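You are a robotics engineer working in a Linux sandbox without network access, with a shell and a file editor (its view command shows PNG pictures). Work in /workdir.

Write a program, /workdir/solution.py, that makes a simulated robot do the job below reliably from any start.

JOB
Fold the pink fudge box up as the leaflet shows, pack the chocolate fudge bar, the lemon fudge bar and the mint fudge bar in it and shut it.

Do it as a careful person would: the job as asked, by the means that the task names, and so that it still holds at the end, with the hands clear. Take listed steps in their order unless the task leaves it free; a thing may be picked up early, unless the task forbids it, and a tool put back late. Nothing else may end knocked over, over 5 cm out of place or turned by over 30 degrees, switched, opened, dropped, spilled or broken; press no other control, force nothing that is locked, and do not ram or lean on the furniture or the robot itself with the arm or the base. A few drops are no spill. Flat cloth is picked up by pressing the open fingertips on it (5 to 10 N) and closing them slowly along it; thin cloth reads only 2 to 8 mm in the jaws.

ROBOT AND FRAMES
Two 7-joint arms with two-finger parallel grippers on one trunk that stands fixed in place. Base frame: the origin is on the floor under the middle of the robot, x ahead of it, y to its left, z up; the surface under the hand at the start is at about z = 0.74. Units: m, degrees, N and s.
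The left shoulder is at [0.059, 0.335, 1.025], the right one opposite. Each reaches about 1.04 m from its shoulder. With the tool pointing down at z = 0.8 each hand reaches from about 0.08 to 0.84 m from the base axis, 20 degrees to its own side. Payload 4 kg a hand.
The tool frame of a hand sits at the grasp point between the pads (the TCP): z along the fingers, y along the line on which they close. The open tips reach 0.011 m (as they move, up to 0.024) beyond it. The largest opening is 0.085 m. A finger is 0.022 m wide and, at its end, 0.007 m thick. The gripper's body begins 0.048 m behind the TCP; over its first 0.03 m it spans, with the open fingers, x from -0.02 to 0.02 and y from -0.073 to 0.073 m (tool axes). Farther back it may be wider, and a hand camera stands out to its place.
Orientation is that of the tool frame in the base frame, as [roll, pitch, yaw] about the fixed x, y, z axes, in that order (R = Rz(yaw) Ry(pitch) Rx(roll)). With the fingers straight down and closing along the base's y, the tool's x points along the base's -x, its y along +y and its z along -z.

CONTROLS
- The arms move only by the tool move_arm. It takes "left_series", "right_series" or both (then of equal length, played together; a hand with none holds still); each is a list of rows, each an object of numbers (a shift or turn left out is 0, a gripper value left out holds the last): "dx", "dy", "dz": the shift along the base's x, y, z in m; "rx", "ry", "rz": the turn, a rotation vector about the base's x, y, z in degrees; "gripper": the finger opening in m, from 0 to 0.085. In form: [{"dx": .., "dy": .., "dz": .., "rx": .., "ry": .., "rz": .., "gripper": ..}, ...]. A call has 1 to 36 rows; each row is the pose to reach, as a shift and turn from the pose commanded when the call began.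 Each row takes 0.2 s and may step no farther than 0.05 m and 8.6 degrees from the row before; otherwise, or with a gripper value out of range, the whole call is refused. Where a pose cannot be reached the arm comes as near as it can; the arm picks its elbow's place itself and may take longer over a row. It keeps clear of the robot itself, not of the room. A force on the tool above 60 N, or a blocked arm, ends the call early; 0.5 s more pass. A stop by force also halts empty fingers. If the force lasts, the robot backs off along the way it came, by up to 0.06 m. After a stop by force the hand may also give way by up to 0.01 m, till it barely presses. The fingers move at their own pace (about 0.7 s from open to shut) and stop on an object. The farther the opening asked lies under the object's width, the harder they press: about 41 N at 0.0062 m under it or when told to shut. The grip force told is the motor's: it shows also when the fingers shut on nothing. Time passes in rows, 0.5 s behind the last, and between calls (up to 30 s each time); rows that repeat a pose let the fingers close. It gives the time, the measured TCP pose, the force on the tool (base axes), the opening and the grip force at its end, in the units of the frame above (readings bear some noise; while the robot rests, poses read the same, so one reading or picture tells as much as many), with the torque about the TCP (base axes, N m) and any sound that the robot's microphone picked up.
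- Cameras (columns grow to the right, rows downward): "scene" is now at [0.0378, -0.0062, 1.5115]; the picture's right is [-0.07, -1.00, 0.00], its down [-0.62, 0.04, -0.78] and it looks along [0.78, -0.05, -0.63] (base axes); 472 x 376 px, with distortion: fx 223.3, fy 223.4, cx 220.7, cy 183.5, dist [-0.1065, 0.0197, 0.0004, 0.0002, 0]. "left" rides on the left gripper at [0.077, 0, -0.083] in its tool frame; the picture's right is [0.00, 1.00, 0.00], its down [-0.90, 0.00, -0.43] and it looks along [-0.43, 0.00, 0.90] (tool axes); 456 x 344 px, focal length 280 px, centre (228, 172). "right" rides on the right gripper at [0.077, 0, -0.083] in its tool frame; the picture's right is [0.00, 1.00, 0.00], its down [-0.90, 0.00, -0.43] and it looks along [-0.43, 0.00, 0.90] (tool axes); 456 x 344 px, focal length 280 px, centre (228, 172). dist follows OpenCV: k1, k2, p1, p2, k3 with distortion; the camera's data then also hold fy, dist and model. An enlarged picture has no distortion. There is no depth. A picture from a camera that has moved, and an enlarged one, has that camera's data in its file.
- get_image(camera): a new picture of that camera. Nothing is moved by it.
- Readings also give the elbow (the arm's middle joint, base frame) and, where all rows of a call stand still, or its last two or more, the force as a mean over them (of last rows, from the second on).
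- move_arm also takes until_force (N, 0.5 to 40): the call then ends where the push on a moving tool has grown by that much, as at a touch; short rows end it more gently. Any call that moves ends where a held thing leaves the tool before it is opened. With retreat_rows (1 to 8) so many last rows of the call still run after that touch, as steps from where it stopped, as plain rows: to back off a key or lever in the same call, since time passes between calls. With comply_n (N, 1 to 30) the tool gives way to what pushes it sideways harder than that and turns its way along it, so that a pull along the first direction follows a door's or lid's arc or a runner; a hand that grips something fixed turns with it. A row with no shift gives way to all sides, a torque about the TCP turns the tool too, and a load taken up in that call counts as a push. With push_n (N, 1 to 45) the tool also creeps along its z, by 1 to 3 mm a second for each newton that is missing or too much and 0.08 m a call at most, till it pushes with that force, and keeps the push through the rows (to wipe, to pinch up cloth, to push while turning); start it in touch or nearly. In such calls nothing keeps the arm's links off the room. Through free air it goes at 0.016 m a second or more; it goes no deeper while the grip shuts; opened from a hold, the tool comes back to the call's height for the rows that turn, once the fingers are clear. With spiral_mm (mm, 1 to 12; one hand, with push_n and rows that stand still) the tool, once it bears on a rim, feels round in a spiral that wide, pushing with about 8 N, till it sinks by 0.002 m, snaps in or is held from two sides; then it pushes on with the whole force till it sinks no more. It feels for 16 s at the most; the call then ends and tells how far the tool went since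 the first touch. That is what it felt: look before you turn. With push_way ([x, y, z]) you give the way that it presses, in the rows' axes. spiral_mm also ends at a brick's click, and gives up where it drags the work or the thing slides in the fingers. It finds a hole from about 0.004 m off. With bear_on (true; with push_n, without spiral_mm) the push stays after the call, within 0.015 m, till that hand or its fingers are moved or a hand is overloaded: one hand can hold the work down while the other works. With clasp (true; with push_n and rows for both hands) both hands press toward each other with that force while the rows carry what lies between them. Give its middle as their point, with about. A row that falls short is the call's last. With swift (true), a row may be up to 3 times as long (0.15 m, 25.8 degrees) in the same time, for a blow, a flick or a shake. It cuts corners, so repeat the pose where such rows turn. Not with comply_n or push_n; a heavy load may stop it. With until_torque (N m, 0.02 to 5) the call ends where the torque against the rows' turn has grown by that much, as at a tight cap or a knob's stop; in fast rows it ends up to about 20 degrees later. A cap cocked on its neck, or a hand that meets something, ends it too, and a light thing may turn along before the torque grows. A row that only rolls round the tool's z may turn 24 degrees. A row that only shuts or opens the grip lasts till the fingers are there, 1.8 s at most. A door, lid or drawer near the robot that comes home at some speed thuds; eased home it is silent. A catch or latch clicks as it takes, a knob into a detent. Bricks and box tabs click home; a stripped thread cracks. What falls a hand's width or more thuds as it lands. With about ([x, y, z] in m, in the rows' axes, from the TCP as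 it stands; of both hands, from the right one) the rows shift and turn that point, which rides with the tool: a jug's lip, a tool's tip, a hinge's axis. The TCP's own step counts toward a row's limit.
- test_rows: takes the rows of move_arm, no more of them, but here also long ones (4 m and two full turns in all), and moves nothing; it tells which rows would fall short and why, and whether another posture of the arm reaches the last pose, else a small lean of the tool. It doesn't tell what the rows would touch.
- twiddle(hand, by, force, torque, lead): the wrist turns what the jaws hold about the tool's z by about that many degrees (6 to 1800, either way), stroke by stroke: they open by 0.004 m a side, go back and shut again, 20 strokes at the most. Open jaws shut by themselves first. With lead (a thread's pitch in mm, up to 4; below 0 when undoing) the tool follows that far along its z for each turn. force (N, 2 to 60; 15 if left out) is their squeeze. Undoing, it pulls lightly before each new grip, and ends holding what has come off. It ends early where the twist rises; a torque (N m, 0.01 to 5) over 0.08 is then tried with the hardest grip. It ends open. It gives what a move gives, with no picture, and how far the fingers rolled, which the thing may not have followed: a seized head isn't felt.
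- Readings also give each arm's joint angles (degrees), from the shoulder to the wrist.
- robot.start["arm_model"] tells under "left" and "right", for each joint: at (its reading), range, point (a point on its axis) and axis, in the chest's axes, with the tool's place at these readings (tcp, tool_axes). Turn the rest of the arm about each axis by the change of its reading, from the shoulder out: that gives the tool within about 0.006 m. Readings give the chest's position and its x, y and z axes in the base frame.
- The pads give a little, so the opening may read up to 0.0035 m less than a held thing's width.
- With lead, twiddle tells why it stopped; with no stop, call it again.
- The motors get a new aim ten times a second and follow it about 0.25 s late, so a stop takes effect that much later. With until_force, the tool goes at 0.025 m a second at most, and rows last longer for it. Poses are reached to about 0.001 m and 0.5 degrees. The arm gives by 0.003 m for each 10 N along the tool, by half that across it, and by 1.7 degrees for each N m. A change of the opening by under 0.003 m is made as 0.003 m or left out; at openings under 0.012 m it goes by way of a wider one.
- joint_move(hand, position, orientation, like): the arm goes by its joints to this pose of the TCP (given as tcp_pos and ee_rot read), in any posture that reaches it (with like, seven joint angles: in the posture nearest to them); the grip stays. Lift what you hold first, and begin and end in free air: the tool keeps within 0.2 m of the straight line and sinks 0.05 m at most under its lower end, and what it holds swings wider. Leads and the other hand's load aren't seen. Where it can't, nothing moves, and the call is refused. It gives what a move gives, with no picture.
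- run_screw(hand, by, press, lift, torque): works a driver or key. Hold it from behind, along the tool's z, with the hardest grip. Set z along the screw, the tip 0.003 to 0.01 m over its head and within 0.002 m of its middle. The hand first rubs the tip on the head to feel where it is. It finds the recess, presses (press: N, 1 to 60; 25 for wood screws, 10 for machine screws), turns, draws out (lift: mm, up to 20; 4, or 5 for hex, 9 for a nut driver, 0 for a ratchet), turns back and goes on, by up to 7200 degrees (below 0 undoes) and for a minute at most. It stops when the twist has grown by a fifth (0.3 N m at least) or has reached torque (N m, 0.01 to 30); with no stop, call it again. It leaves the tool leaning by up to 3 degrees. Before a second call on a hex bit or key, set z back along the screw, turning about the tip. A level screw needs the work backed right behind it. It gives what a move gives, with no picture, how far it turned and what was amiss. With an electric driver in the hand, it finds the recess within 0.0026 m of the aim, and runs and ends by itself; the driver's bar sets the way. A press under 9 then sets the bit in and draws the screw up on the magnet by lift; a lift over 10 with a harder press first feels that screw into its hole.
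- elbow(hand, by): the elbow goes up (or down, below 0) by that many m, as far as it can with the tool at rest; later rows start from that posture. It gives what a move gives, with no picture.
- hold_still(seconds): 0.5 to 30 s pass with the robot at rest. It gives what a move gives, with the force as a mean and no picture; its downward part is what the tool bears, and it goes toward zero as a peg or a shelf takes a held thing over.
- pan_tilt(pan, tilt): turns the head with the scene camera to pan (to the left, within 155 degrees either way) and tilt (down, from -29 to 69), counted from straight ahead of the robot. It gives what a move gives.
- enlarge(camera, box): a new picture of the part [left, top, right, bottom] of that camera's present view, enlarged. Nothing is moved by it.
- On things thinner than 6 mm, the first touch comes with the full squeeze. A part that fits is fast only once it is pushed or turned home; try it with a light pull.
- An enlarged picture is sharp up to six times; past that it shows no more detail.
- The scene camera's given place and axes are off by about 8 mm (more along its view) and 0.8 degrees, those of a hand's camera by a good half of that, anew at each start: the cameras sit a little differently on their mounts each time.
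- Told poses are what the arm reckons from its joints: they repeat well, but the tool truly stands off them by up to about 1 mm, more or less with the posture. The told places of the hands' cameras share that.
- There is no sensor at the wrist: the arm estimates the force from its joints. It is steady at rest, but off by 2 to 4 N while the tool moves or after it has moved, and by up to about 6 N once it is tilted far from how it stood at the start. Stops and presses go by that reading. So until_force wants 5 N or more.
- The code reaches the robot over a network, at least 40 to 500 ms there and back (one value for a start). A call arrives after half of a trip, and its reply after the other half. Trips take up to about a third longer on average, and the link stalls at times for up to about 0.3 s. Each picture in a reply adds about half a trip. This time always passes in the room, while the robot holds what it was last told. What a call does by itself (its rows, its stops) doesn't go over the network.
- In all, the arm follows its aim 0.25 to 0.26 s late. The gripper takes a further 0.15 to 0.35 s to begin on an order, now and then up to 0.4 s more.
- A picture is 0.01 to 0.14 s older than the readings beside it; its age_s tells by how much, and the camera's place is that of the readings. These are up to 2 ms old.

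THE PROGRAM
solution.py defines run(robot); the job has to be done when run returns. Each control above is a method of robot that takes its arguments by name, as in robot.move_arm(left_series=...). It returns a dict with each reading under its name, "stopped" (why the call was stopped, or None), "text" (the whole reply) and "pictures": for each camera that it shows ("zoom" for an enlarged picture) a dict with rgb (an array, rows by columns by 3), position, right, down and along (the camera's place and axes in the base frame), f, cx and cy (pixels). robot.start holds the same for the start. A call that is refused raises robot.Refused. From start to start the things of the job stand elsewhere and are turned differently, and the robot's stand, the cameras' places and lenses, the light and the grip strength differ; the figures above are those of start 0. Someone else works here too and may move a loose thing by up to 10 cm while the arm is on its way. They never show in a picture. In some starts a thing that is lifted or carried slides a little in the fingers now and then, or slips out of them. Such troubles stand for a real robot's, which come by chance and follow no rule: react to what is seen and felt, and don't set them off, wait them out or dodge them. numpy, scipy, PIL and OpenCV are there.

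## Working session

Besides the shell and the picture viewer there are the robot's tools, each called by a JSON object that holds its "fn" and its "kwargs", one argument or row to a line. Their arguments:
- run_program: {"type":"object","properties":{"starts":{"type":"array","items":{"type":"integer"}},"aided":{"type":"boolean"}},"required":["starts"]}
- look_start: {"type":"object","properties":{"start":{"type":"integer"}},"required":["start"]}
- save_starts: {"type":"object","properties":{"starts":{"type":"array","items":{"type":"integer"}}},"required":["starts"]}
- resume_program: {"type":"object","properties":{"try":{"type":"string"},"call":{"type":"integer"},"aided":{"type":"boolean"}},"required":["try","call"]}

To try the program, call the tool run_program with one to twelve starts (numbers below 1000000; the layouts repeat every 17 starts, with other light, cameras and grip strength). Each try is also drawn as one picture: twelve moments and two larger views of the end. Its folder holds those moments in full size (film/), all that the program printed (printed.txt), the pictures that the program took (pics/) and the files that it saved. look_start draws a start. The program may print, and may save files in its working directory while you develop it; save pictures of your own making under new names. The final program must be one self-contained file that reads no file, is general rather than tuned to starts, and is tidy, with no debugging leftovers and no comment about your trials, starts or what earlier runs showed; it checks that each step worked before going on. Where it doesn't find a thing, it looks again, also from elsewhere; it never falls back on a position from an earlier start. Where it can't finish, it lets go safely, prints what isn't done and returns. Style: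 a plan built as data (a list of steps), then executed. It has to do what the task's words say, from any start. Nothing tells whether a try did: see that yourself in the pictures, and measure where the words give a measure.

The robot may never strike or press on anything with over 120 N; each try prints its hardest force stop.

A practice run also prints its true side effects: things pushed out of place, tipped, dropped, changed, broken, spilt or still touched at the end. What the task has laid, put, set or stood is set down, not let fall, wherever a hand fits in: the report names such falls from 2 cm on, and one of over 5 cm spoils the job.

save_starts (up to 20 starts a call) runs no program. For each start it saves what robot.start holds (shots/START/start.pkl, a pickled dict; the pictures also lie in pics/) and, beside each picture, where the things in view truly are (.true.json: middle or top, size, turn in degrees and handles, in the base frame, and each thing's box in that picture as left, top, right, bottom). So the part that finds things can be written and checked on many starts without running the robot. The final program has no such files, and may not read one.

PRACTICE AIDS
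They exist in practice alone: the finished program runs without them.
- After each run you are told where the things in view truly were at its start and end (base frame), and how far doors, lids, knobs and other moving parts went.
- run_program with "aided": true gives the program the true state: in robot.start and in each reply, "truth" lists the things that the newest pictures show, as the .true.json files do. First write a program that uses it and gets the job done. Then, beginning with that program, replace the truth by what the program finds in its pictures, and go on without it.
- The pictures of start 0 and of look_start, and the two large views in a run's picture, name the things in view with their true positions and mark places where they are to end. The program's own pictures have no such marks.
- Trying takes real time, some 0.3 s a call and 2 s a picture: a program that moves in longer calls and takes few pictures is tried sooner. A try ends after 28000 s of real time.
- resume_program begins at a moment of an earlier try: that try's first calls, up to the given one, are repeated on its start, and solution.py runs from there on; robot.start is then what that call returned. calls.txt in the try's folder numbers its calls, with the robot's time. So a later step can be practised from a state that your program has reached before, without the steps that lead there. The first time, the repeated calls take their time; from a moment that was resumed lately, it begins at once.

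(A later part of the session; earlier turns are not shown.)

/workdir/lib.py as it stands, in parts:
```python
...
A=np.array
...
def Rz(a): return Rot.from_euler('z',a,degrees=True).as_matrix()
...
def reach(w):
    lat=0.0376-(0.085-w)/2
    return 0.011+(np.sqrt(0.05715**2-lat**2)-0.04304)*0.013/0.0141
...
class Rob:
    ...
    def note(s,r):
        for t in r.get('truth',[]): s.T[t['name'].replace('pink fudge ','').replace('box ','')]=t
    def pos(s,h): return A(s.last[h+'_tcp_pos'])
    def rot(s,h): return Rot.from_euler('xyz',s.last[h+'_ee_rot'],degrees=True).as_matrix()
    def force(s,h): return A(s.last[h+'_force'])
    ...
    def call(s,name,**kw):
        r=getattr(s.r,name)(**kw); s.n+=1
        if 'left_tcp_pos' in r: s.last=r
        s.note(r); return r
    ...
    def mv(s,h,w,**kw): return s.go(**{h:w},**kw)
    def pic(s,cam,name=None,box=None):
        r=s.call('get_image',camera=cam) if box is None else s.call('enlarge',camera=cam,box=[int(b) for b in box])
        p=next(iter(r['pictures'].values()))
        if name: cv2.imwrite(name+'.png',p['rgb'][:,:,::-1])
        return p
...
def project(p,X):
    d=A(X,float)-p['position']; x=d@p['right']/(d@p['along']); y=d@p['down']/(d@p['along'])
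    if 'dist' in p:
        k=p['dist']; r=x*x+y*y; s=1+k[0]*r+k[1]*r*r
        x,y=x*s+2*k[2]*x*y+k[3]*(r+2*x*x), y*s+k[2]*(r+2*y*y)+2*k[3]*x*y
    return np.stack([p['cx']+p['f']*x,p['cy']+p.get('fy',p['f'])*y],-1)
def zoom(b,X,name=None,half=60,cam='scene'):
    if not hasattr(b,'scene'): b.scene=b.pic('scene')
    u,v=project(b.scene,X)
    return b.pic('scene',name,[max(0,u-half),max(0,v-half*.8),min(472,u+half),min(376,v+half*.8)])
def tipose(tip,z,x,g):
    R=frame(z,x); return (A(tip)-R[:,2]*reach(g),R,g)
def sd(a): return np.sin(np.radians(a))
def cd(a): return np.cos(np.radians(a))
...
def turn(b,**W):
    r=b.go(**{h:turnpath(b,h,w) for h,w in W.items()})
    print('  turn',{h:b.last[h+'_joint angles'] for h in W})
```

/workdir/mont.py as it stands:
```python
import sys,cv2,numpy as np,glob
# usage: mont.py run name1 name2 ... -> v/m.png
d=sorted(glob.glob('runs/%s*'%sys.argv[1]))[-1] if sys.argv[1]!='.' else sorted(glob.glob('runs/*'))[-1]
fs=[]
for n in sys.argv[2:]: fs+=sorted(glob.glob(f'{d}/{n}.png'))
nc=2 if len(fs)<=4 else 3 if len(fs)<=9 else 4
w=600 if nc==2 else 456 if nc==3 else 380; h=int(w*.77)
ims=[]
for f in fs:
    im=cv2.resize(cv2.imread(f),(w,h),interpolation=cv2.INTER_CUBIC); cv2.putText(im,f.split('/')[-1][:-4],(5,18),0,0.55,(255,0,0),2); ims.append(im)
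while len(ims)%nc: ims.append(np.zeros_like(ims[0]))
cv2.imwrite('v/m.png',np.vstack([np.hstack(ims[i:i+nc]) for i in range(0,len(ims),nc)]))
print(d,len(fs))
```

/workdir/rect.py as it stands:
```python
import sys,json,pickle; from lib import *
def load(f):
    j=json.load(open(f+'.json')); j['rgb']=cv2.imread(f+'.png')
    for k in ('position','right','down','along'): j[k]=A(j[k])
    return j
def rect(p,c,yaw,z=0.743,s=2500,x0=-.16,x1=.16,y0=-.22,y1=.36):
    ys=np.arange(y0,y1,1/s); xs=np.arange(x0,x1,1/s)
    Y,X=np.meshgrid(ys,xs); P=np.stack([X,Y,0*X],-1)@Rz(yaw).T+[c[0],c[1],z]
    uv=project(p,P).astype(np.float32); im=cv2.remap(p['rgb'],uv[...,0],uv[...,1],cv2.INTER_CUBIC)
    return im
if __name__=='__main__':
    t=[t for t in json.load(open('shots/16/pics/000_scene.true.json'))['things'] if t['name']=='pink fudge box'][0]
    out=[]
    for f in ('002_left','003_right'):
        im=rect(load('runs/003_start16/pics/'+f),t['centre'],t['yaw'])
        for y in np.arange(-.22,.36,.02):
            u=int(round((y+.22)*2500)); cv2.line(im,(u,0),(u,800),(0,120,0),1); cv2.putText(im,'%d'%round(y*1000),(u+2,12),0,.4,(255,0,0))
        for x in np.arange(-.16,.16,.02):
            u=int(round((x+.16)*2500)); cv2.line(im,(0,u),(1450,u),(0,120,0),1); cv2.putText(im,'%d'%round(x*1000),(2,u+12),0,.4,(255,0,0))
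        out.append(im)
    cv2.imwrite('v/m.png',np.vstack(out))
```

View /workdir/v/m.png

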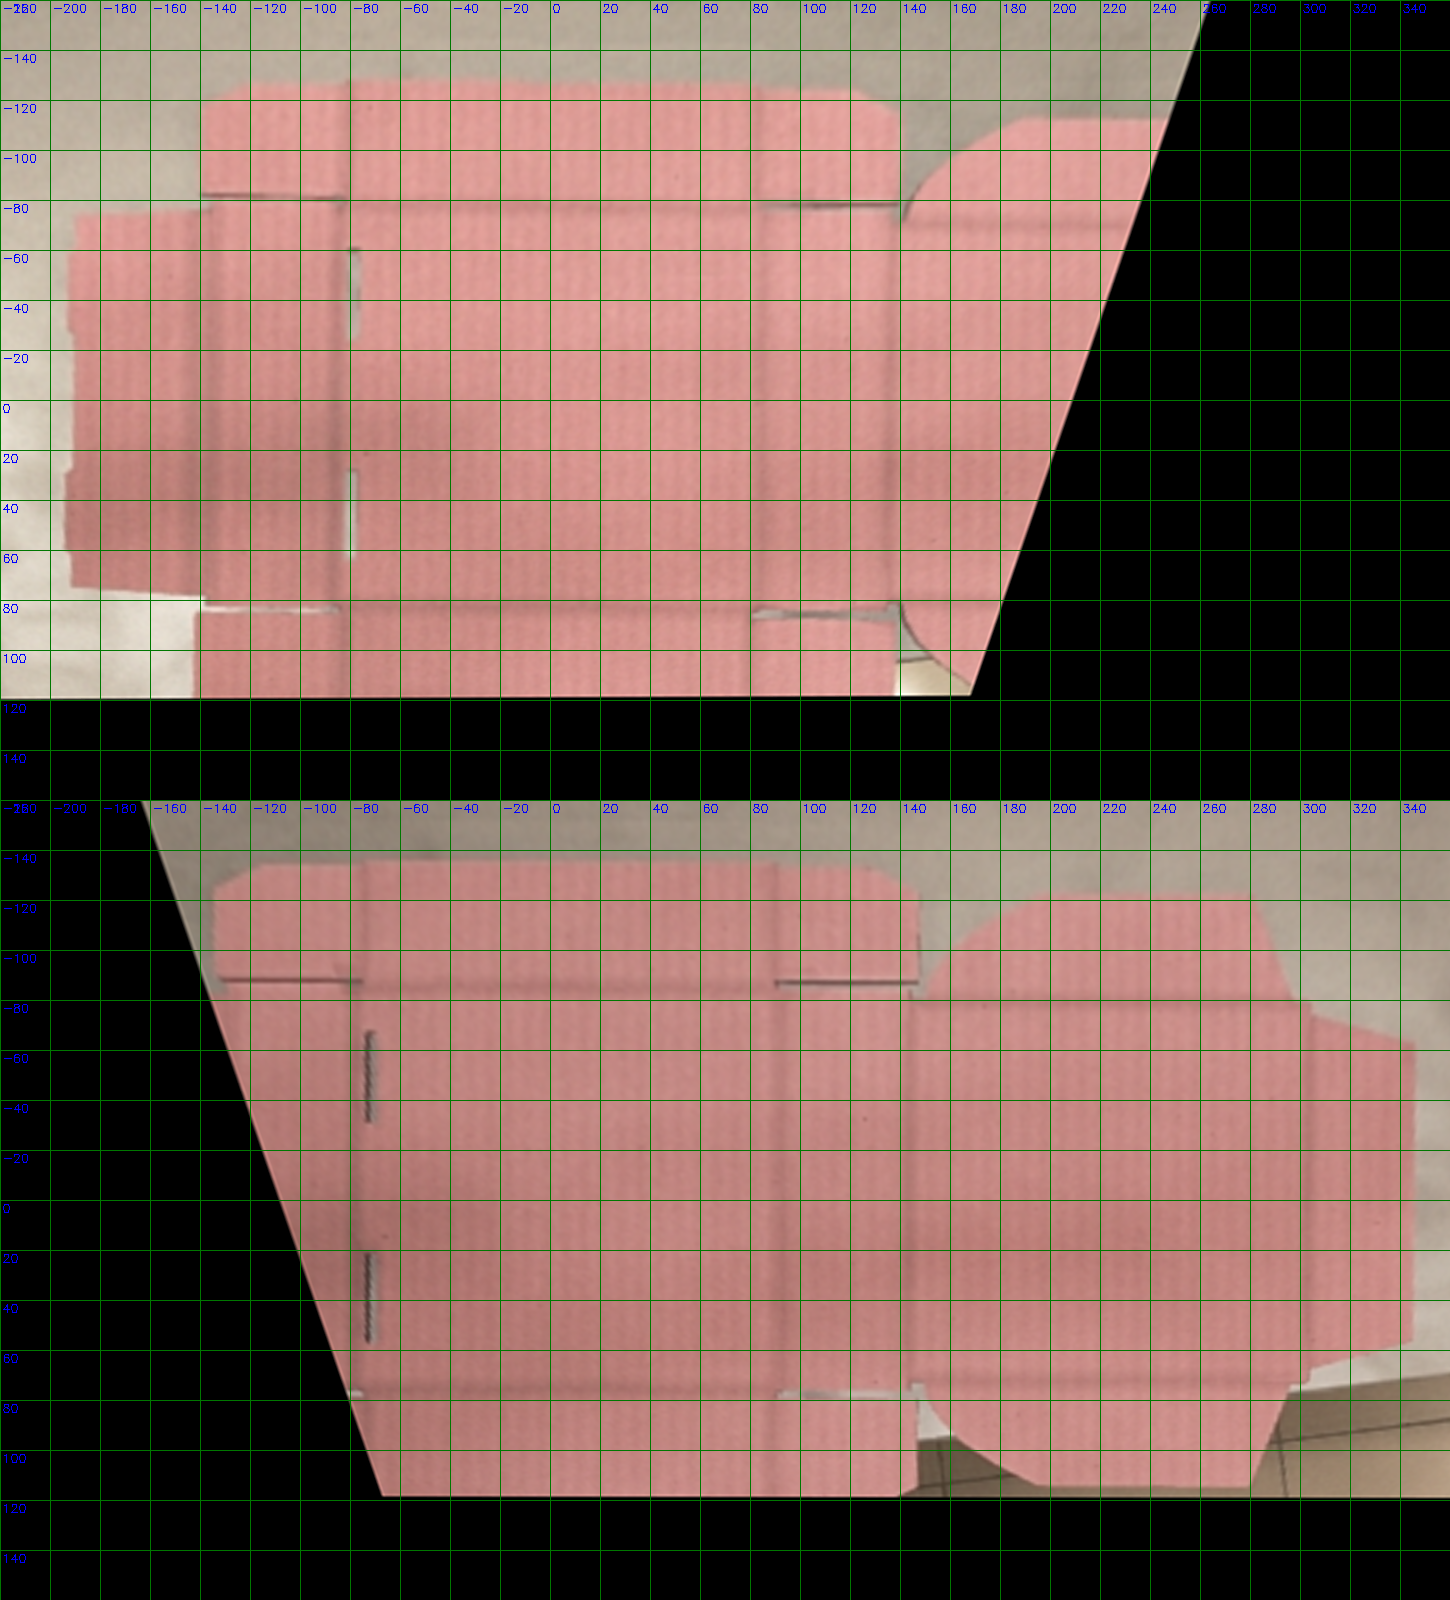

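```bash
cd /workdir
cat runs/018*/printed.txt; echo; cat runs/011*/printed.txt | head -50; echo; cat runs/016*/printed.txt | head -40
```

```text
pre [139.6  20.5 100. ] [ 0.4 -1.4 -2.1] L [-2.9 -1.7 29.2] [0.633, 0.13, 0.741] 179.0 0 [0.0, 0.0]
  turn {'right': [29.2, 56.0, -41.5, 63.0, 35.3, 72.7, 111.6]}
down [140.5  19.7   0.4] [-0.   0.9  0. ] L [-2.8 -1.6 29.4] [0.633, 0.13, 0.741] 179.0 0 [0.0, 0.0]
edge [132.8  19.6   0.4] [15.5  3.4  5.1] L [-3.5 -1.7 28.9] [0.633, 0.13, 0.741] 179.0 0 [0.0, 0.0]
48 [120.9  20.2  29.7] [18.5  6.4  2.3] L [-6.4 -2.  25.8] [0.635, 0.13, 0.741] 179.0 0 [35.0, 0.0]
90 [84.3 19.  40.9] [ 4.9 -1.8  1.2] L [-5.9 -2.1 26.4] [0.635, 0.13, 0.741] 179.0 0 [85.9, 0.0]
132 [56.1 19.1 31.9] [ 3.3 -1.3  1.5] L [-5.9 -2.1 26.6] [0.635, 0.13, 0.741] 179.0 0 [129.4, 0.0]
rel 0 [140.   20.7  39.5] [-0.1 -3.1 -1.1] L [-5.5 -2.2 26.8] [0.635, 0.13, 0.741] 179.0 0 [65.5, 0.0]
held [54.8 20.  30.5] [ 3.  -1.6  1.7] L [-5.7 -2.2 26.5] [0.635, 0.13, 0.741] 179.0 0 [132.9, 0.0]
rel 5 [139.9  20.7  40.3] [-0.8 -1.  -0.7] L [-5.3 -2.2 27.1] [0.635, 0.13, 0.741] 179.0 0 [77.4, 0.0]
held [54.6 19.8 30.5] [4.6 0.5 0.2] L [-5.3 -2.1 26.7] [0.635, 0.13, 0.741] 179.0 0 [132.8, 0.0]
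rel 10 [139.6  20.2  40.4] [-1.5 -0.6 -0.4] L [-5.1 -2.1 27.1] [0.635, 0.13, 0.741] 179.0 0 [78.9, 0.0]
held [54.8 20.2 30.6] [ 2.2 -0.5  0.9] L [-5.1 -2.1 26.7] [0.635, 0.13, 0.741] 179.0 0 [133.0, 0.0]
rel 20 [139.3  20.8  40. ] [-1.1 -1.1 -1.3] L [-4.9 -2.2 26.8] [0.635, 0.13, 0.741] 179.0 0 [79.1, 0.0]
held [54.4 19.7 29.9] [ 2.8 -2.2  1.4] L [-4.9 -2.2 26.9] [0.635, 0.13, 0.741] 179.0 0 [134.0, -0.0]
rel 30 [139.5  20.3  40.3] [-0.8 -0.6 -2.4] L [-4.6 -2.3 27.1] [0.635, 0.13, 0.741] 179.0 0 [79.7, -0.0]

  turn {'left': [8.3, 44.7, 10.4, 60.7, -33.4, 75.8, -85.3], 'right': [-3.9, 22.2, -46.9, 127.9, 100.9, 38.6, 150.2]}
  STOP stopped in row 10 (left hand): the force on the tool changed by as muc
[4] t=14 hold {} ([0.631, 0.049, 0.741], -177.0, 0) F [-3.9  0.8  8. ] [ 3.6 -0.5 -1.3]
[5] t=16 drag {} ([0.612, 0.047, 0.741], -175.0, 0) F [0.3 1.5 6.3] [ 4.5  0.6 -0.7]
[6] t=17 hold {} ([0.612, 0.047, 0.741], -175.0, 0) F [-3.2  3.9 15.6] [ 4.3  0.4 -1. ]
under [121.1686  29.9629 -16.4878] [ 3.3186  1.2154 -2.2   ] [0.617, 0.045, 0.741] 0 [7.7, 0.0, 0.1]
top 15 [118.9301  29.9551   1.9415] [-0.2864 -0.9788 -5.    ] [0.617, 0.045, 0.745] 2 [18.3, 0.0, 0.1]
back [119.2169  30.1576  -6.5291] [ 1.4656  2.9836 -1.6   ] [0.617, 0.045, 0.741] 0 [18.5, 0.0, 0.1]
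5s [119.1086  30.0667  -6.5291] [ 1.3486  2.7931 -1.3   ] [0.618, 0.045, 0.741] 0 [18.5, 0.0, 0.1]
top 30 [117.2017  29.7048  11.5415] [-0.8057 -0.0299 -4.6   ] [0.618, 0.045, 0.745] 2 [27.4, 0.0, 0.1]
back [119.2262  29.4221  -4.8997] [ 1.8318 -0.8629 -0.7   ] [0.618, 0.045, 0.741] 0 [19.8, 0.0, 0.1]
5s [119.2262  29.4221  -4.9997] [ 1.9401 -0.772  -0.8   ] [0.618, 0.045, 0.741] 0 [19.8, 0.0, 0.1]
top 60 [106.7242  30.4501  27.6415] [-0.2602 -0.6799 -5.5   ] [0.618, 0.045, 0.745] 3 [48.3, 0.0, 0.1]
back [118.7281  29.4951   0.3003] [-1.9662  0.4732  0.    ] [0.618, 0.045, 0.741] 0 [24.5, 0.0, 0.1]
5s [118.9567  29.4483   0.2709] [-1.442   0.7285 -0.3   ] [0.618, 0.045, 0.741] 0 [24.4, 0.0, 0.1]
top 90 [90.3468 30.2475 36.9415] [-0.4545  0.5417 -2.9   ] [0.619, 0.044, 0.742] 0 [76.8, 0.0, 0.1]
back [114.9371  29.3984  18.4709] [-4.7556  0.7172 -1.8   ] [0.619, 0.044, 0.741] 0 [41.9, 0.0, 0.1]
5s [114.9371  29.3984  18.6709] [-4.2662  0.574  -2.1   ] [0.618, 0.044, 0.741] 0 [42.1, 0.0, 0.1]
top 110 [78.037  28.6531 39.3709] [ 1.381  -1.4258  0.    ] [0.618, 0.044, 0.741] 0 [91.2, 0.0, 0.1]
back [106.9327  29.7266  28.4709] [-1.0485 -0.5106 -1.4   ] [0.618, 0.044, 0.741] 0 [55.3, 0.0, 0.1]
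5s [106.8243  29.6357  28.6709] [-1.0659 -0.7098 -1.7   ] [0.618, 0.044, 0.741] 0 [55.5, 0.0, 0.1]
top 130 [64.9321 28.661  37.0298] [ 0.1856 -1.3212  2.4   ] [0.618, 0.044, 0.741] 0 [109.3, 0.0, 0.1]
back [96.6669 29.3908 35.2709] [-0.772  -1.9401 -0.1   ] [0.618, 0.044, 0.741] 0 [69.5, 0.0, 0.1]
5s [96.4764 29.5078 35.2709] [-0.3088 -2.3822 -0.5   ] [0.618, 0.044, 0.741] 0 [69.7, 0.0, 0.1]

0 [139.1  20.4  99.7] [ 0.1 -1.6 -1.4] L [ -0.3 -20.   29. ] [-1.1 -1.3  1.6] [0.633, 0.13, 0.741] 179.0 0 0.0
pre [139.4  20.5  99.9] [ 0.  -1.6 -1.3] L [  0.3 -20.1  28.5] [-2.7 -2.1 21. ] [0.633, 0.13, 0.741] 179.0 0 0.0
  turn {'right': [29.3, 55.9, -41.5, 63.0, 35.4, 72.6, 111.8]}
down [140.1  19.8   0.4] [ 2.  -1.1 -0.9] L [  0.3 -20.1  28.5] [-2.6 -2.3 21.3] [0.633, 0.13, 0.741] 179.0 0 0.0
edge [133.1  20.2   0.3] [ 3.   0.1 -0.7] L [  0.3 -20.1  28.5] [-2.7 -2.2 21.1] [0.633, 0.13, 0.741] 179.0 0 0.0
edge [132.8  20.1   0.4] [8.5 2.  1.6] L [  0.3 -20.1  28.5] [-3.  -2.3 20.9] [0.633, 0.13, 0.741] 179.0 0 0.0
a4 [132.7  19.9   0.9] [ 7.6  1.  -1.8] L [  0.3 -20.1  28.5] [-2.9 -2.3 20.9] [0.633, 0.13, 0.741] 179.0 0 0.6
a9 [132.4  20.3   5.4] [ 7.2  1.9 -3.2] L [  0.2 -20.1  28.5] [-3.  -2.4 20.9] [0.633, 0.13, 0.741] 179.0 0 5.6
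a14 [131.7  20.3   9.1] [ 8.7  0.4 -5.6] L [  0.1 -20.1  28.5] [-3.2 -2.3 20.8] [0.633, 0.13, 0.741] 179.0 0 10.0
a19 [130.7  19.7  13.1] [ 7.8 -0.3 -5.5] L [ -0.1 -20.1  28.5] [-3.7 -2.2 20.5] [0.633, 0.13, 0.741] 179.0 0 13.1
a24 [121.9  19.7  21.5] [ 0.9 -0.1 -3.4] L [ -0.2 -20.1  28.5] [-3.5 -2.2 20.9] [0.633, 0.13, 0.741] 179.0 0 0.0
a29 [119.9  20.2  25.6] [ 0.5 -0.1 -4.8] L [ -0.2 -20.1  28.5] [-3.5 -2.3 20.8] [0.633, 0.13, 0.741] 179.0 0 0.0
a34 [118.3  19.5  29.2] [-0.9 -0.  -2.8] L [ -0.2 -20.1  28.5] [-3.5 -2.3 21. ] [0.633, 0.13, 0.741] 179.0 0 0.0
a39 [115.1  20.   32.7] [ 1.  -0.9 -2.1] L [ -0.2 -20.1  28.5] [-3.5 -2.3 20.9] [0.633, 0.13, 0.741] 179.0 0 0.0
a44 [112.1  20.5  36.1] [ 0.6 -1.4 -3.4] L [ -0.2 -20.1  28.5] [-3.5 -2.2 20.8] [0.633, 0.13, 0.741] 179.0 0 0.0
a49 [108.2  19.8  39.2] [ 0.8 -0.6 -1.3] L [ -0.2 -20.1  28.5] [-3.5 -2.3 20.8] [0.633, 0.13, 0.741] 179.0 0 0.0
rel [161.   20.4  40.1] [-1.8  0.3 -0.9] L [ -0.2 -20.1  28.5] [-3.6 -2.2 20.9] [0.633, 0.13, 0.741] 179.0 0 0.0
```

```bash
cd /workdir; cat > plan.py <<'E'
from rect import *
out=[]
for s in range(17):
    p=load(f'shots/{s}/pics/000_scene')
    xs=np.arange(1.05,.33,-1/400); ys=np.arange(.6,-.5,-1/400)
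    Y,X=np.meshgrid(ys,xs); uv=project(p,np.stack([X,Y,0*X+.741],-1)).astype(np.float32)
    im=cv2.remap(p['rgb'],uv[...,0],uv[...,1],cv2.INTER_CUBIC)
    T={}
    for c in ('scene','left','right'):
        for t in json.load(open(f'shots/{s}/pics/000_{c}.true.json'))['things']:
            if 'size' in t and 'centre' in t: T[t['name']+str(t['centre'])]=t
    for t in T.values():
        q=A([[1,1,0],[1,-1,0],[-1,-1,0],[-1,1,0]])*A(t['size'])/2@Rz(t.get('yaw',0)).T+t['centre']
        cv2.polylines(im,[np.c_[(.6-q[:,1])*400,(1.05-q[:,0])*400].astype(np.int32)],True,(255,0,0),1)
    cv2.putText(im,str(s),(4,20),0,.7,(0,0,255),2); out.append(im)
out+=[0*im]*3
cv2.imwrite('v/plan.png',np.vstack([np.hstack(out[i:i+4]) for i in range(0,20,4)]))
E
python3 plan.py
```

```text
(no output)
```

View /workdir/v/plan.png

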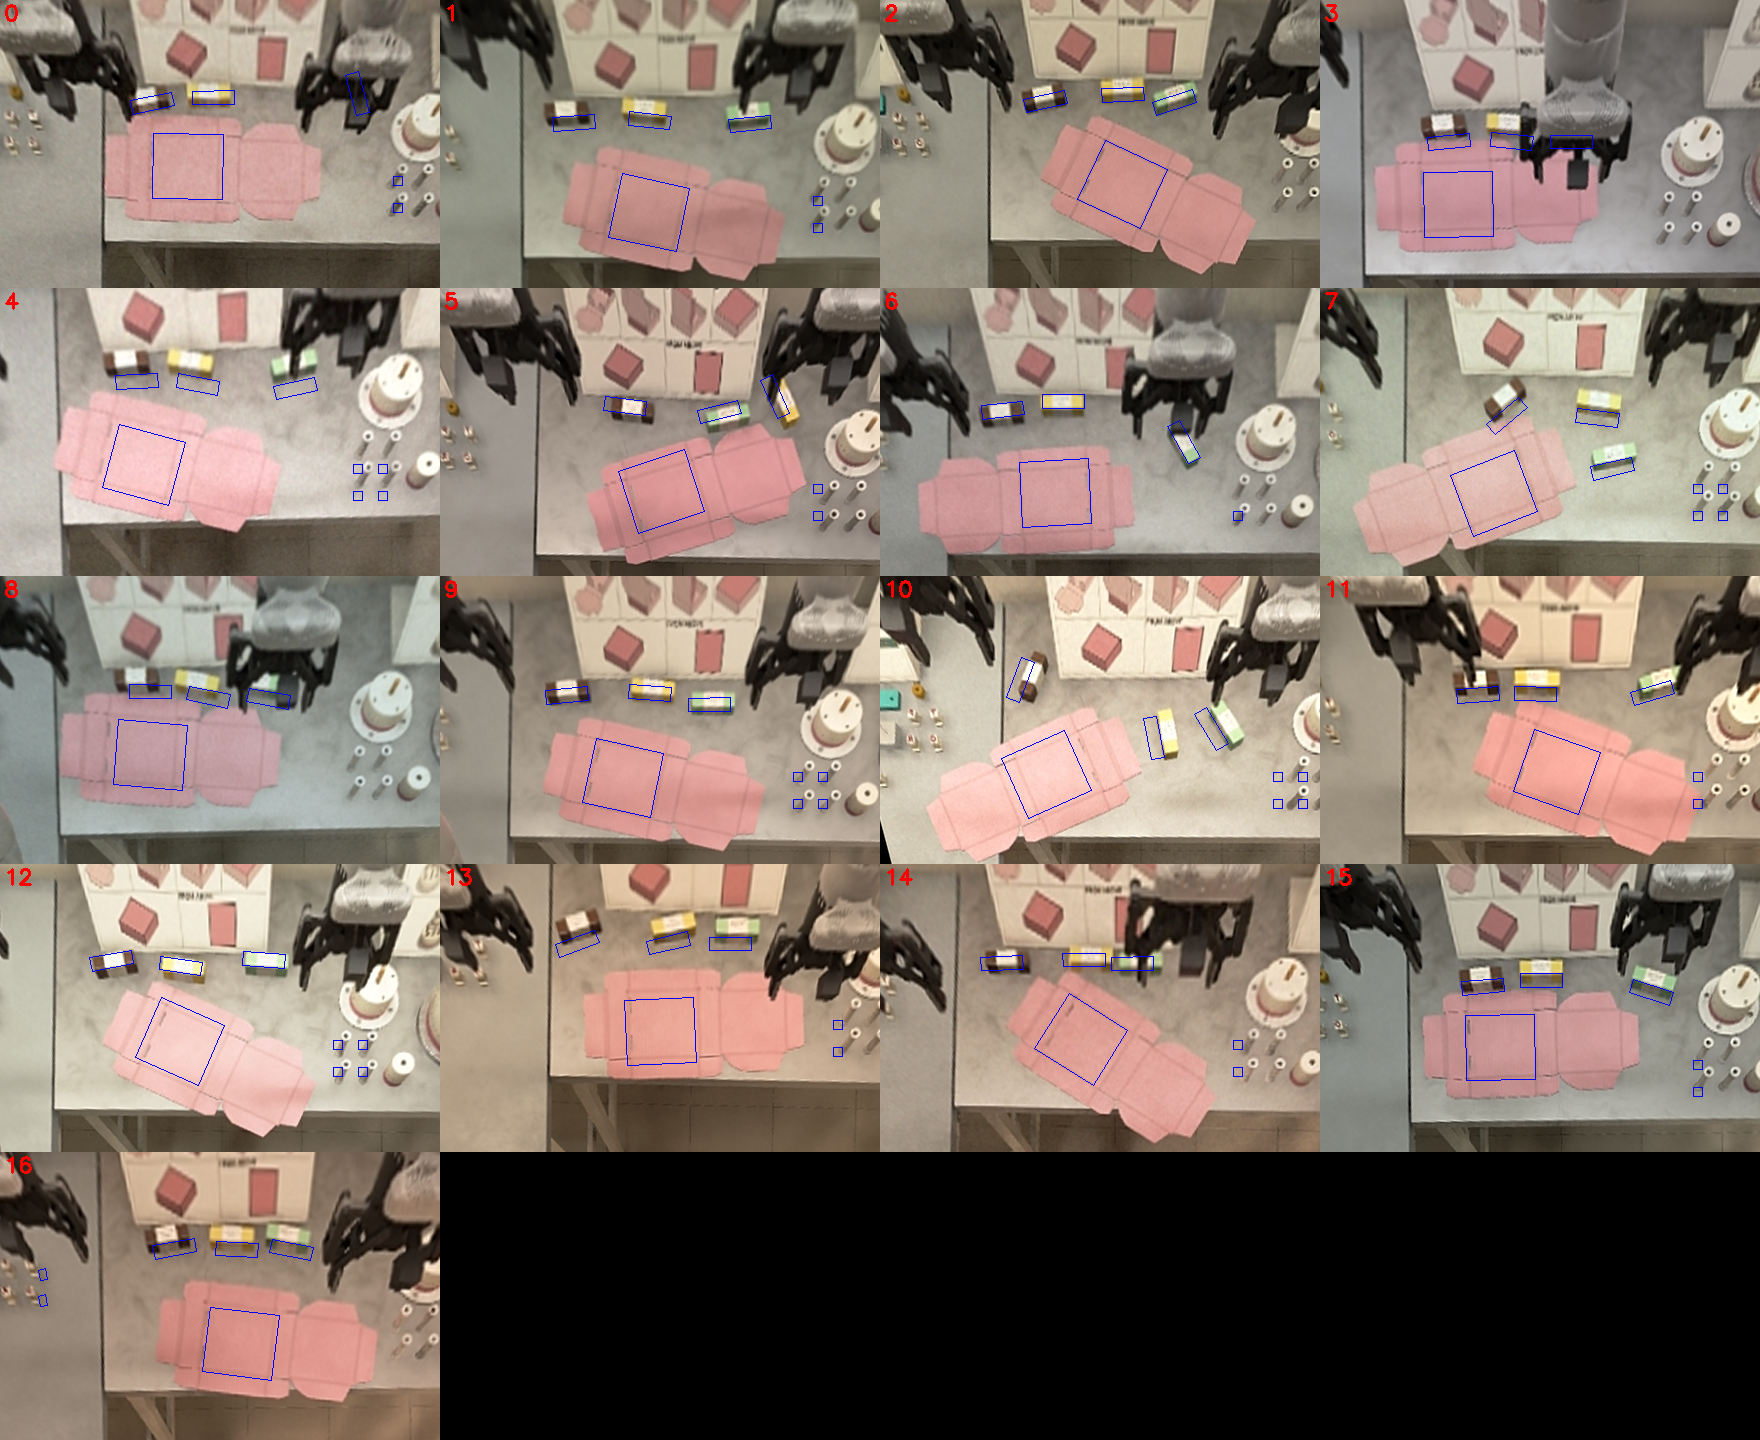

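```bash
cd /workdir
cat > dev.py <<'E'
from lib import *
class Job(Rob):
    def __init__(b,robot):
        super().__init__(robot); b.scene=b.pic('scene'); b.locate()
    def locate(b):
        box=b.T['box']; b.c=A(box['centre']); b.c[2]=0.74; R=Rz(box['yaw'])
        if R[0,0]>0: R[:,0]*=-1; b.F,b.K='right','left'
        else: b.F,b.K='left','right'
        b.B=R
    def W(b,x,y,z): return b.c+b.B@A([x,y,z])
    def P(b,tip,z,x,g=0): return tipose(b.W(*tip),b.B@A(z),b.B@A(x),g)
    def st(b,tag,h=None,names=None):
        box=b.T['box']; tr={t['name'].replace('pink fudge ','').replace('box ',''):t for t in b.last.get('truth',[])}
        s=''
        if h: s=f'tip {np.round(b.B.T@(b.pos(h)+b.rot(h)[:,2]*reach(b.last[h+"_grip_width"])-b.c)*1000,1)} g {b.last[h+"_grip_width"]*1000:.1f} F {np.round(b.B.T@b.force(h),1)}'
        ab=lambda n:''.join(w[0] for w in n.split()) if n not in('lid','lid flap') else n[-4:]
        print(f'[{b.n}] {tag}',s,'box',np.round(b.B.T@(A(box['centre'])-b.c)*1000),box['yaw'],box['tilt'],' '.join(f"{ab(n)}={t['now']:.0f}" for n,t in tr.items() if 'now' in t and abs(t['now'])>1.5))
    def snap(b,name,at=(0,0,0.02),half=50): zoom(b,b.W(*at),name,half)
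    def hold(b,h,x,y,lean,depth=0.014):
        """lean: degrees, + leans toward +y"""
        z=[0,-sd(lean),-cd(lean)]; xx=[0,np.sign(lean),0]
        top=b.P((x,y,0.10),z,xx)
        turn(b,**{h:top})
        p,R,g=b.P((x,y,0.008),z,xx)
        b.mv(h,[(p+[0,0,0.01],R,g),(p,R,g)])
        b.mv(h,(p+[-0.5*depth,0,-0.005-depth],R,g),step=0.005)
        b.held=(h,p,R)
    def unhold(b):
        h,p,R=b.held; b.mv(h,(p,R,0),step=0.006); b.mv(h,(p+[0,0,0.12],R,0))
    def park(b,h,y):
        b.mv(h,(b.p[h]+[0,0,max(0,0.92-b.p[h][2])],)); p=b.W(0.03,y,0.2); b.mv(h,(p,))
    def side(b,s,y=0.02):
        h=b.K; g=0.02; L=0.0508; hx=0.0816; z0=-0.0005; r=L-0.011
        R=lambda x,z: b.P((s*(x+0.011),y,z),[0,0,-1],[1,0,0],g)
        arc=lambda a: R(hx+r*cd(a),z0+r*sd(a))
        turn(b,**{h:R(0.14,0.1)})
        b.mv(h,[R(0.14,0.02),R(0.14,z0),R(0.14,z0)])
        b.mv(h,arc(0),step=0.004); b.st('edge',h)
        b.mv(h,[arc(a) for a in range(6,139,6)]); b.call('hold_still',seconds=7); b.st('top',h)
        b.mv(h,[arc(a) for a in range(132,60,-12)]+[R(0.115,0.04),R(0.115,0.1)]); b.st('rel',h)
    def ear(b,h,sx,sy,amax=160):
        r=0.042; z=0.018
        def peg(a):
            d=A([-sx*sd(a),sy*cd(a)]); n=A([sx*cd(a),sy*sd(a)])
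            return A([sx*0.0816,sy*0.0833])+r*d+(0.0015+0.011*abs(n[0])+0.007*abs(n[1]))*n
        R=lambda q,z: b.P((q[0],q[1],z),[0,0,-1],[1,0,0],0)
        q0=(sx*0.12,sy*0.125)
        turn(b,**{h:R(q0,0.09)})
        b.mv(h,[R(q0,z)]+[R(peg(a),z) for a in np.linspace(0,amax,17)]); b.call('hold_still',seconds=6); b.st('ear',h)
        b.mv(h,[R(peg(a),z) for a in np.linspace(amax,70,7)]+[R(peg(70),0.09)]); b.st('rel',h)
E
cat > solution.py <<'E'
import sys
sys.path.insert(0,'/workdir')
from dev import *
def run(robot):
    b=Job(robot)
    b.park(b.K,0.2)
    b.hold(b.F,0,-0.02,-35); b.snap('a')
    b.side(1); b.side(-1); b.snap('b')
    b.ear(b.K,1,1); b.ear(b.K,-1,1); b.park(b.K,0.2); b.snap('c')
    b.unhold(); b.park(b.F,-0.2)
    b.hold(b.K,0,0.02,25)
    b.ear(b.F,1,-1); b.ear(b.F,-1,-1); b.park(b.F,-0.2); b.snap('d')
    b.unhold(); b.st('end')
E
```

```text
(no output)
```

{"fn": "run_program", "kwargs": {
  "starts": [16],
  "aided": true
}}

```text
start 16: the program ran to its end; ended at 158 s after 51 calls; force stops 0; side effects: none; picture: runs/019_start16/film.png
truly, at the start (base frame, m): pink fudge box middle [0.571, -0.003, 0.741], turned 173.0 degrees; chocolate fudge bar middle [0.808, 0.163, 0.753], turned -80.0 degrees; pink fudge box inside top [0.571, -0.005, 0.743], turned 173.0 degrees; lemon fudge bar middle [0.806, 0.007, 0.753], turned -93.0 degrees; mint fudge bar middle [0.805, -0.129, 0.753], turned -101.0 degrees; pink fudge box inner wall middle [0.593, 0.165, 0.741], turned to -0.0 degrees (shut 90.0, open 0.0); pink fudge box wall top middle [0.589, 0.137, 0.741], turned to -0.0 degrees (shut 90.0, open 0.0); pink fudge box right front ear middle [0.479, 0.123, 0.741], turned to -0.0 degrees (shut 90.0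, open 0.0); pink fudge box front wall middle [0.586, 0.109, 0.741], turned to -0.0 degrees (shut 90.0, open 0.0); letter o tile middle [0.678, 0.493, 0.753], turned -81.0 degrees; pink fudge box right lid wing middle [0.446, -0.211, 0.741], turned to 0.0 degrees (shut 90.0, open 0.0); pink fudge box right back ear middle [0.451, -0.1, 0.741], turned to 0.0 degrees (shut 90.0, open 0.0); pink fudge box left front ear middle [0.692, 0.095, 0.741], turned to -0.0 degrees (shut 90.0, open 0.0); pink fudge box lid middle [0.543, -0.22, 0.741], turned to 0.0 degrees (shut 90.0, open 0.0); letter t tile middle [0.743, 0.493, 0.753], turned -81.0 degrees; pink fudge box back wall middle [0.557, -0.114, 0.741], turned to -0.0 degrees (shut 90.0, open 0.0)
truly, at the end (base frame, m): pink fudge box middle [0.57, -0.003, 0.741], turned 172.0 degrees; chocolate fudge bar middle [0.808, 0.163, 0.753], turned -80.0 degrees; pink fudge box inside top [0.569, -0.005, 0.743], turned 172.0 degrees; lemon fudge bar middle [0.806, 0.007, 0.753], turned -93.0 degrees; mint fudge bar middle [0.805, -0.129, 0.753], turned -101.0 degrees; pink fudge box left back ear middle [0.618, -0.093, 0.774], turned to 93.7 degrees (shut 90.0, open 0.0); pink fudge box right back ear middle [0.497, -0.077, 0.774], turned to 88.8 degrees (shut 90.0, open 0.0); pink fudge box left side middle [0.657, -0.016, 0.766], turned to 75.0 degrees (shut 90.0, open 0.0); pink fudge box right side middle [0.482, 0.01, 0.766], turned to 74.8 degrees (shut 90.0, open 0.0); pink fudge box back wall middle [0.553, -0.114, 0.742], turned to 0.1 degrees (shut 90.0, open 0.0); pink fudge box left front ear middle [0.641, 0.07, 0.774], turned to 90.1 degrees (shut 90.0, open 0.0); pink fudge box right front ear middle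 [0.522, 0.087, 0.774], turned to 91.1 degrees (shut 90.0, open 0.0); pink fudge box inner wall middle [0.595, 0.164, 0.742], turned to -0.0 degrees (shut 90.0, open 0.0); pink fudge box front wall middle [0.586, 0.108, 0.742], turned to 0.0 degrees (shut 90.0, open 0.0); pink fudge box wall top middle [0.59, 0.136, 0.742], turned to -0.0 degrees (shut 90.0, open 0.0); pink fudge box lid middle [0.537, -0.22, 0.742], turned to -0.1 degrees (shut 90.0, open 0.0)
truly, parts that move: pink fudge box inner wall turns from 90 (shut) to 0 (open) degrees: -0 at the start, -0 to -0 on the way, -0 at the end; pink fudge box wall top turns from 90 (shut) to 0 (open) degrees: -0 at the start, -0 to -0 on the way, -0 at the end; pink fudge box right front ear turns from 90 (shut) to 0 (open) degrees: -0 at the start, -1 to 154.9 on the way, 91.1 at the end; pink fudge box front wall turns from 90 (shut) to 0 (open) degrees: -0 at the start, -0 to 0.1 on the way, 0 at the end; pink fudge box right lid wing turns from 90 (shut) to 0 (open) degrees: 0 at the start, 0 to 0 on the way, 0 at the end; pink fudge box right back ear turns from 90 (shut) to 0 (open) degrees: 0 at the start, -1 to 151.9 on the way, 88.8 at the end; pink fudge box left front ear turns from 90 (shut) to 0 (open) degrees: -0 at the start, -2.3 to 153.7 on the way, 90.1 at the end; pink fudge box lid turns from 90 (shut) to 0 (open) degrees: 0 at the start, -0.2 to 0 on the way, -0.1 at the end
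  turn {'left': [1.6, 49.2, -20.3, 81.6, -26.1, 49.2, -80.8]}
  turn {'right': [20.3, 40.3, -35.7, 93.0, 27.3, 55.9, 107.7]}
[10] edge tip [141.   21.4  -0.4] g 20.3 F [13.4  2.5  3. ] box [-2. -0.  1.] 173.0 0 
[12] top tip [63.6 19.3 28.9] g 20.3 F [4.7 0.2 4.7] box [-4. -0.  1.] 173.0 0 rs=135
[13] rel tip [126.1  20.8  99.5] g 19.9 F [1.5 1.4 0. ] box [-4. -0.  1.] 173.0 0 rs=79
  turn {'right': [22.9, 77.7, -30.5, 3.5, 30.3, 99.4, 148.3]}
[16] edge tip [-141.9   24.9    1. ] g 19.9 F [-12.8   0.2  -0.7] box [1. 1. 1.] 172.0 0 rs=79
[18] top tip [-64.6  20.8  28.7] g 19.9 F [-2.2  1.2  6.2] box [2. 1. 1.] 172.0 0 ls=136 rs=79 lbe=-2 lfe=-2
[19] rel tip [-125.4   20.5   99.4] g 19.9 F [-0.2  0.8  0. ] box [2. 1. 1.] 172.0 0 rs=79 ls=80
  turn {'right': [5.4, 36.2, -36.7, 103.9, 28.0, 49.2, 117.4]}
[23] ear tip [53.8 49.  18.2] g 0.0 F [-1.2  0.3 -0.7] box [2. 1. 1.] 172.0 0 rbe=152 rs=76 ls=80
[24] rel tip [ 46.5 109.6  89.9] g 0.0 F [ 0.5  1.2 -0.9] box [2. 1. 1.] 172.0 0 rbe=89 ls=80 rs=76
  turn {'right': [4.7, 59.6, -33.8, 52.4, 29.8, 75.1, 141.1]}
[27] ear tip [-53.9  49.1  17.7] g 0.0 F [0.7 1.8 0.7] box [2. 1. 1.] 172.0 0 lbe=159 ls=74 rs=76 rbe=89
[28] rel tip [-46.4 109.8  90.4] g 0.0 F [ 1.3  1.1 -1.8] box [2. 1. 1.] 172.0 0 lbe=94 rs=76 ls=74 rbe=89
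  turn {'right': [27.0, 41.4, 13.8, 88.8, -44.2, 48.8, -84.9]}
  turn {'left': [-12.7, 52.8, -68.1, 100.0, 53.7, 66.7, 115.1]}
[41] ear tip [ 53.7 -48.6  18.8] g 0.0 F [-0.8 -2.6 -0.3] box [1. 1. 1.] 172.0 0 rfe=155 rs=75 lbe=94 rbe=89 ls=74
[42] rel tip [  45.6 -109.    88.9] g 0.0 F [-1.1 -2.3 -0.5] box [1. 1. 1.] 172.0 0 lbe=94 rbe=89 rfe=91 ls=74 rs=75
  turn {'left': [6.2, 71.7, -61.0, 35.4, 56.3, 89.4, 150.3]}
[45] ear tip [-54.1 -49.4  18.7] g 0.0 F [-1.3 -2.   0.8] box [1. 0. 1.] 172.0 0 lfe=153 ls=75 lbe=94 rbe=89 rs=75 rfe=91
[46] rel tip [ -46.2 -109.2   90.3] g 0.0 F [-0.6 -1.8 -0.6] box [1. 0. 1.] 172.0 0 lbe=94 rbe=89 lfe=90 ls=75 rs=75 rfe=91
[51] end  box [1. 0. 1.] 172.0 0 lbe=94 rbe=89 ls=75 rs=75 lfe=90 rfe=91
```

```bash
cd /workdir; python3 mont.py . a b c d; tail -5 runs/019*/calls.txt
```

```text
runs/019_start16 4
47 152.4 s move_arm
48 154.6 s move_arm
49 154.7 s enlarge
50 156.2 s move_arm
51 158.2 s move_arm
```

View /workdir/v/m.png

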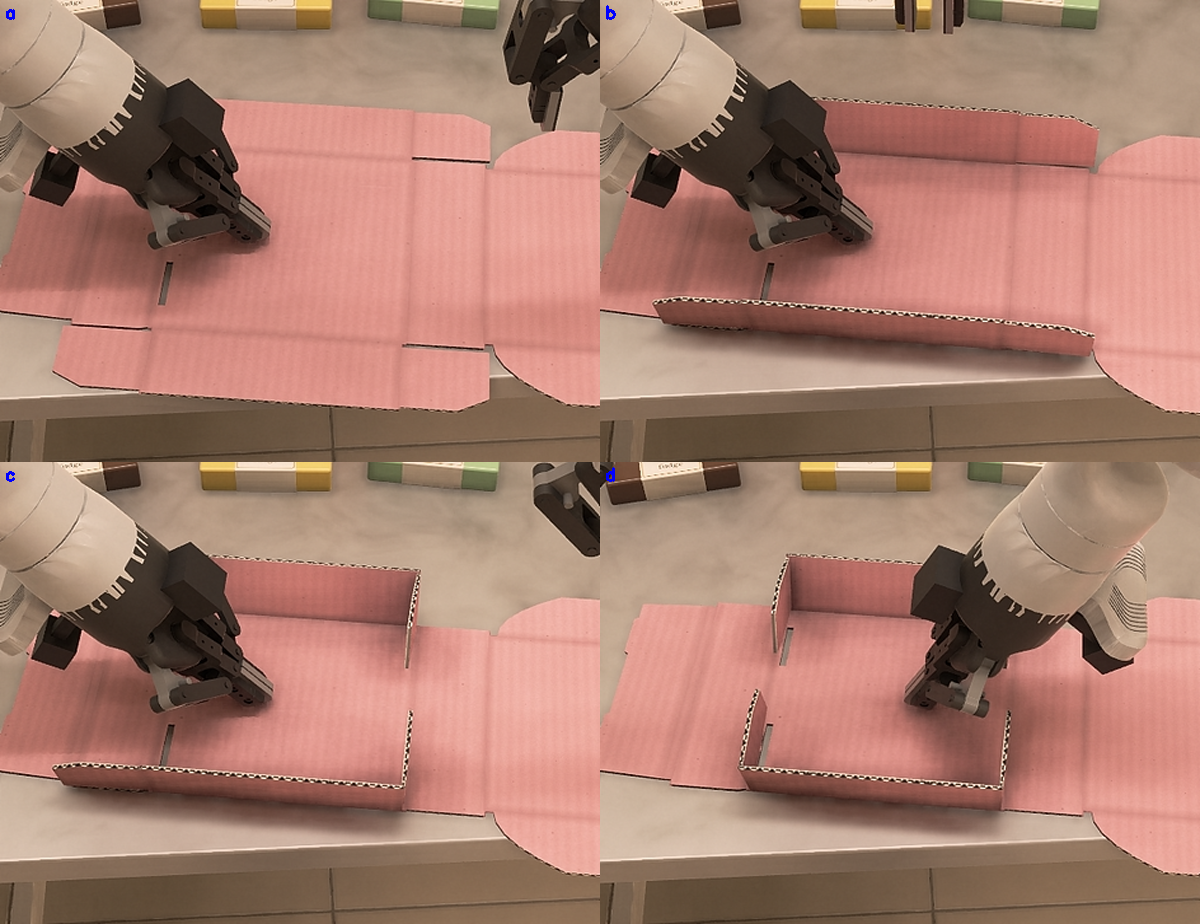

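```bash
cd /workdir
cat >> dev.py <<'E'
    def front(b):
        h=b.F; g=0.02; hy=0.0866; z0=-0.0005; L=0.1045
        R=lambda u,z: b.P((0,-(u+0.011),z),[0,0,-1],[0,-1,0],g)
        arc=lambda a: R(hy+(L-0.006-0.014*a/90)*cd(a),z0+(L-0.006-0.014*a/90)*sd(a))
        turn(b,**{h:R(0.2,0.1)})
        b.mv(h,[R(0.2,0.02),R(0.2,z0),R(0.2,z0)])
        b.mv(h,arc(0),step=0.004); b.st('edge',h); b.snap('e',(0,-0.1,0.02))
        for A0 in (0,24,48,72):
            b.mv(h,[arc(a) for a in range(A0+4,A0+25,4)]); b.st('a%d'%(A0+24),h); b.snap('f%d'%A0,(0,-0.1,0.02))
        b.call('hold_still',seconds=5); b.st('top',h)
        b.mv(h,[arc(a) for a in range(90,30,-10)]+[R(0.2,0.06),R(0.2,0.12)]); b.st('rel',h); b.snap('g',(0,-0.1,0.02))
E
cat > solution.py <<'E'
import sys
sys.path.insert(0,'/workdir')
from dev import *
def run(robot):
    b=Job(robot)
    b.hold(b.K,0,0.02,25)
    b.front()
E
```

```text
(no output)
```

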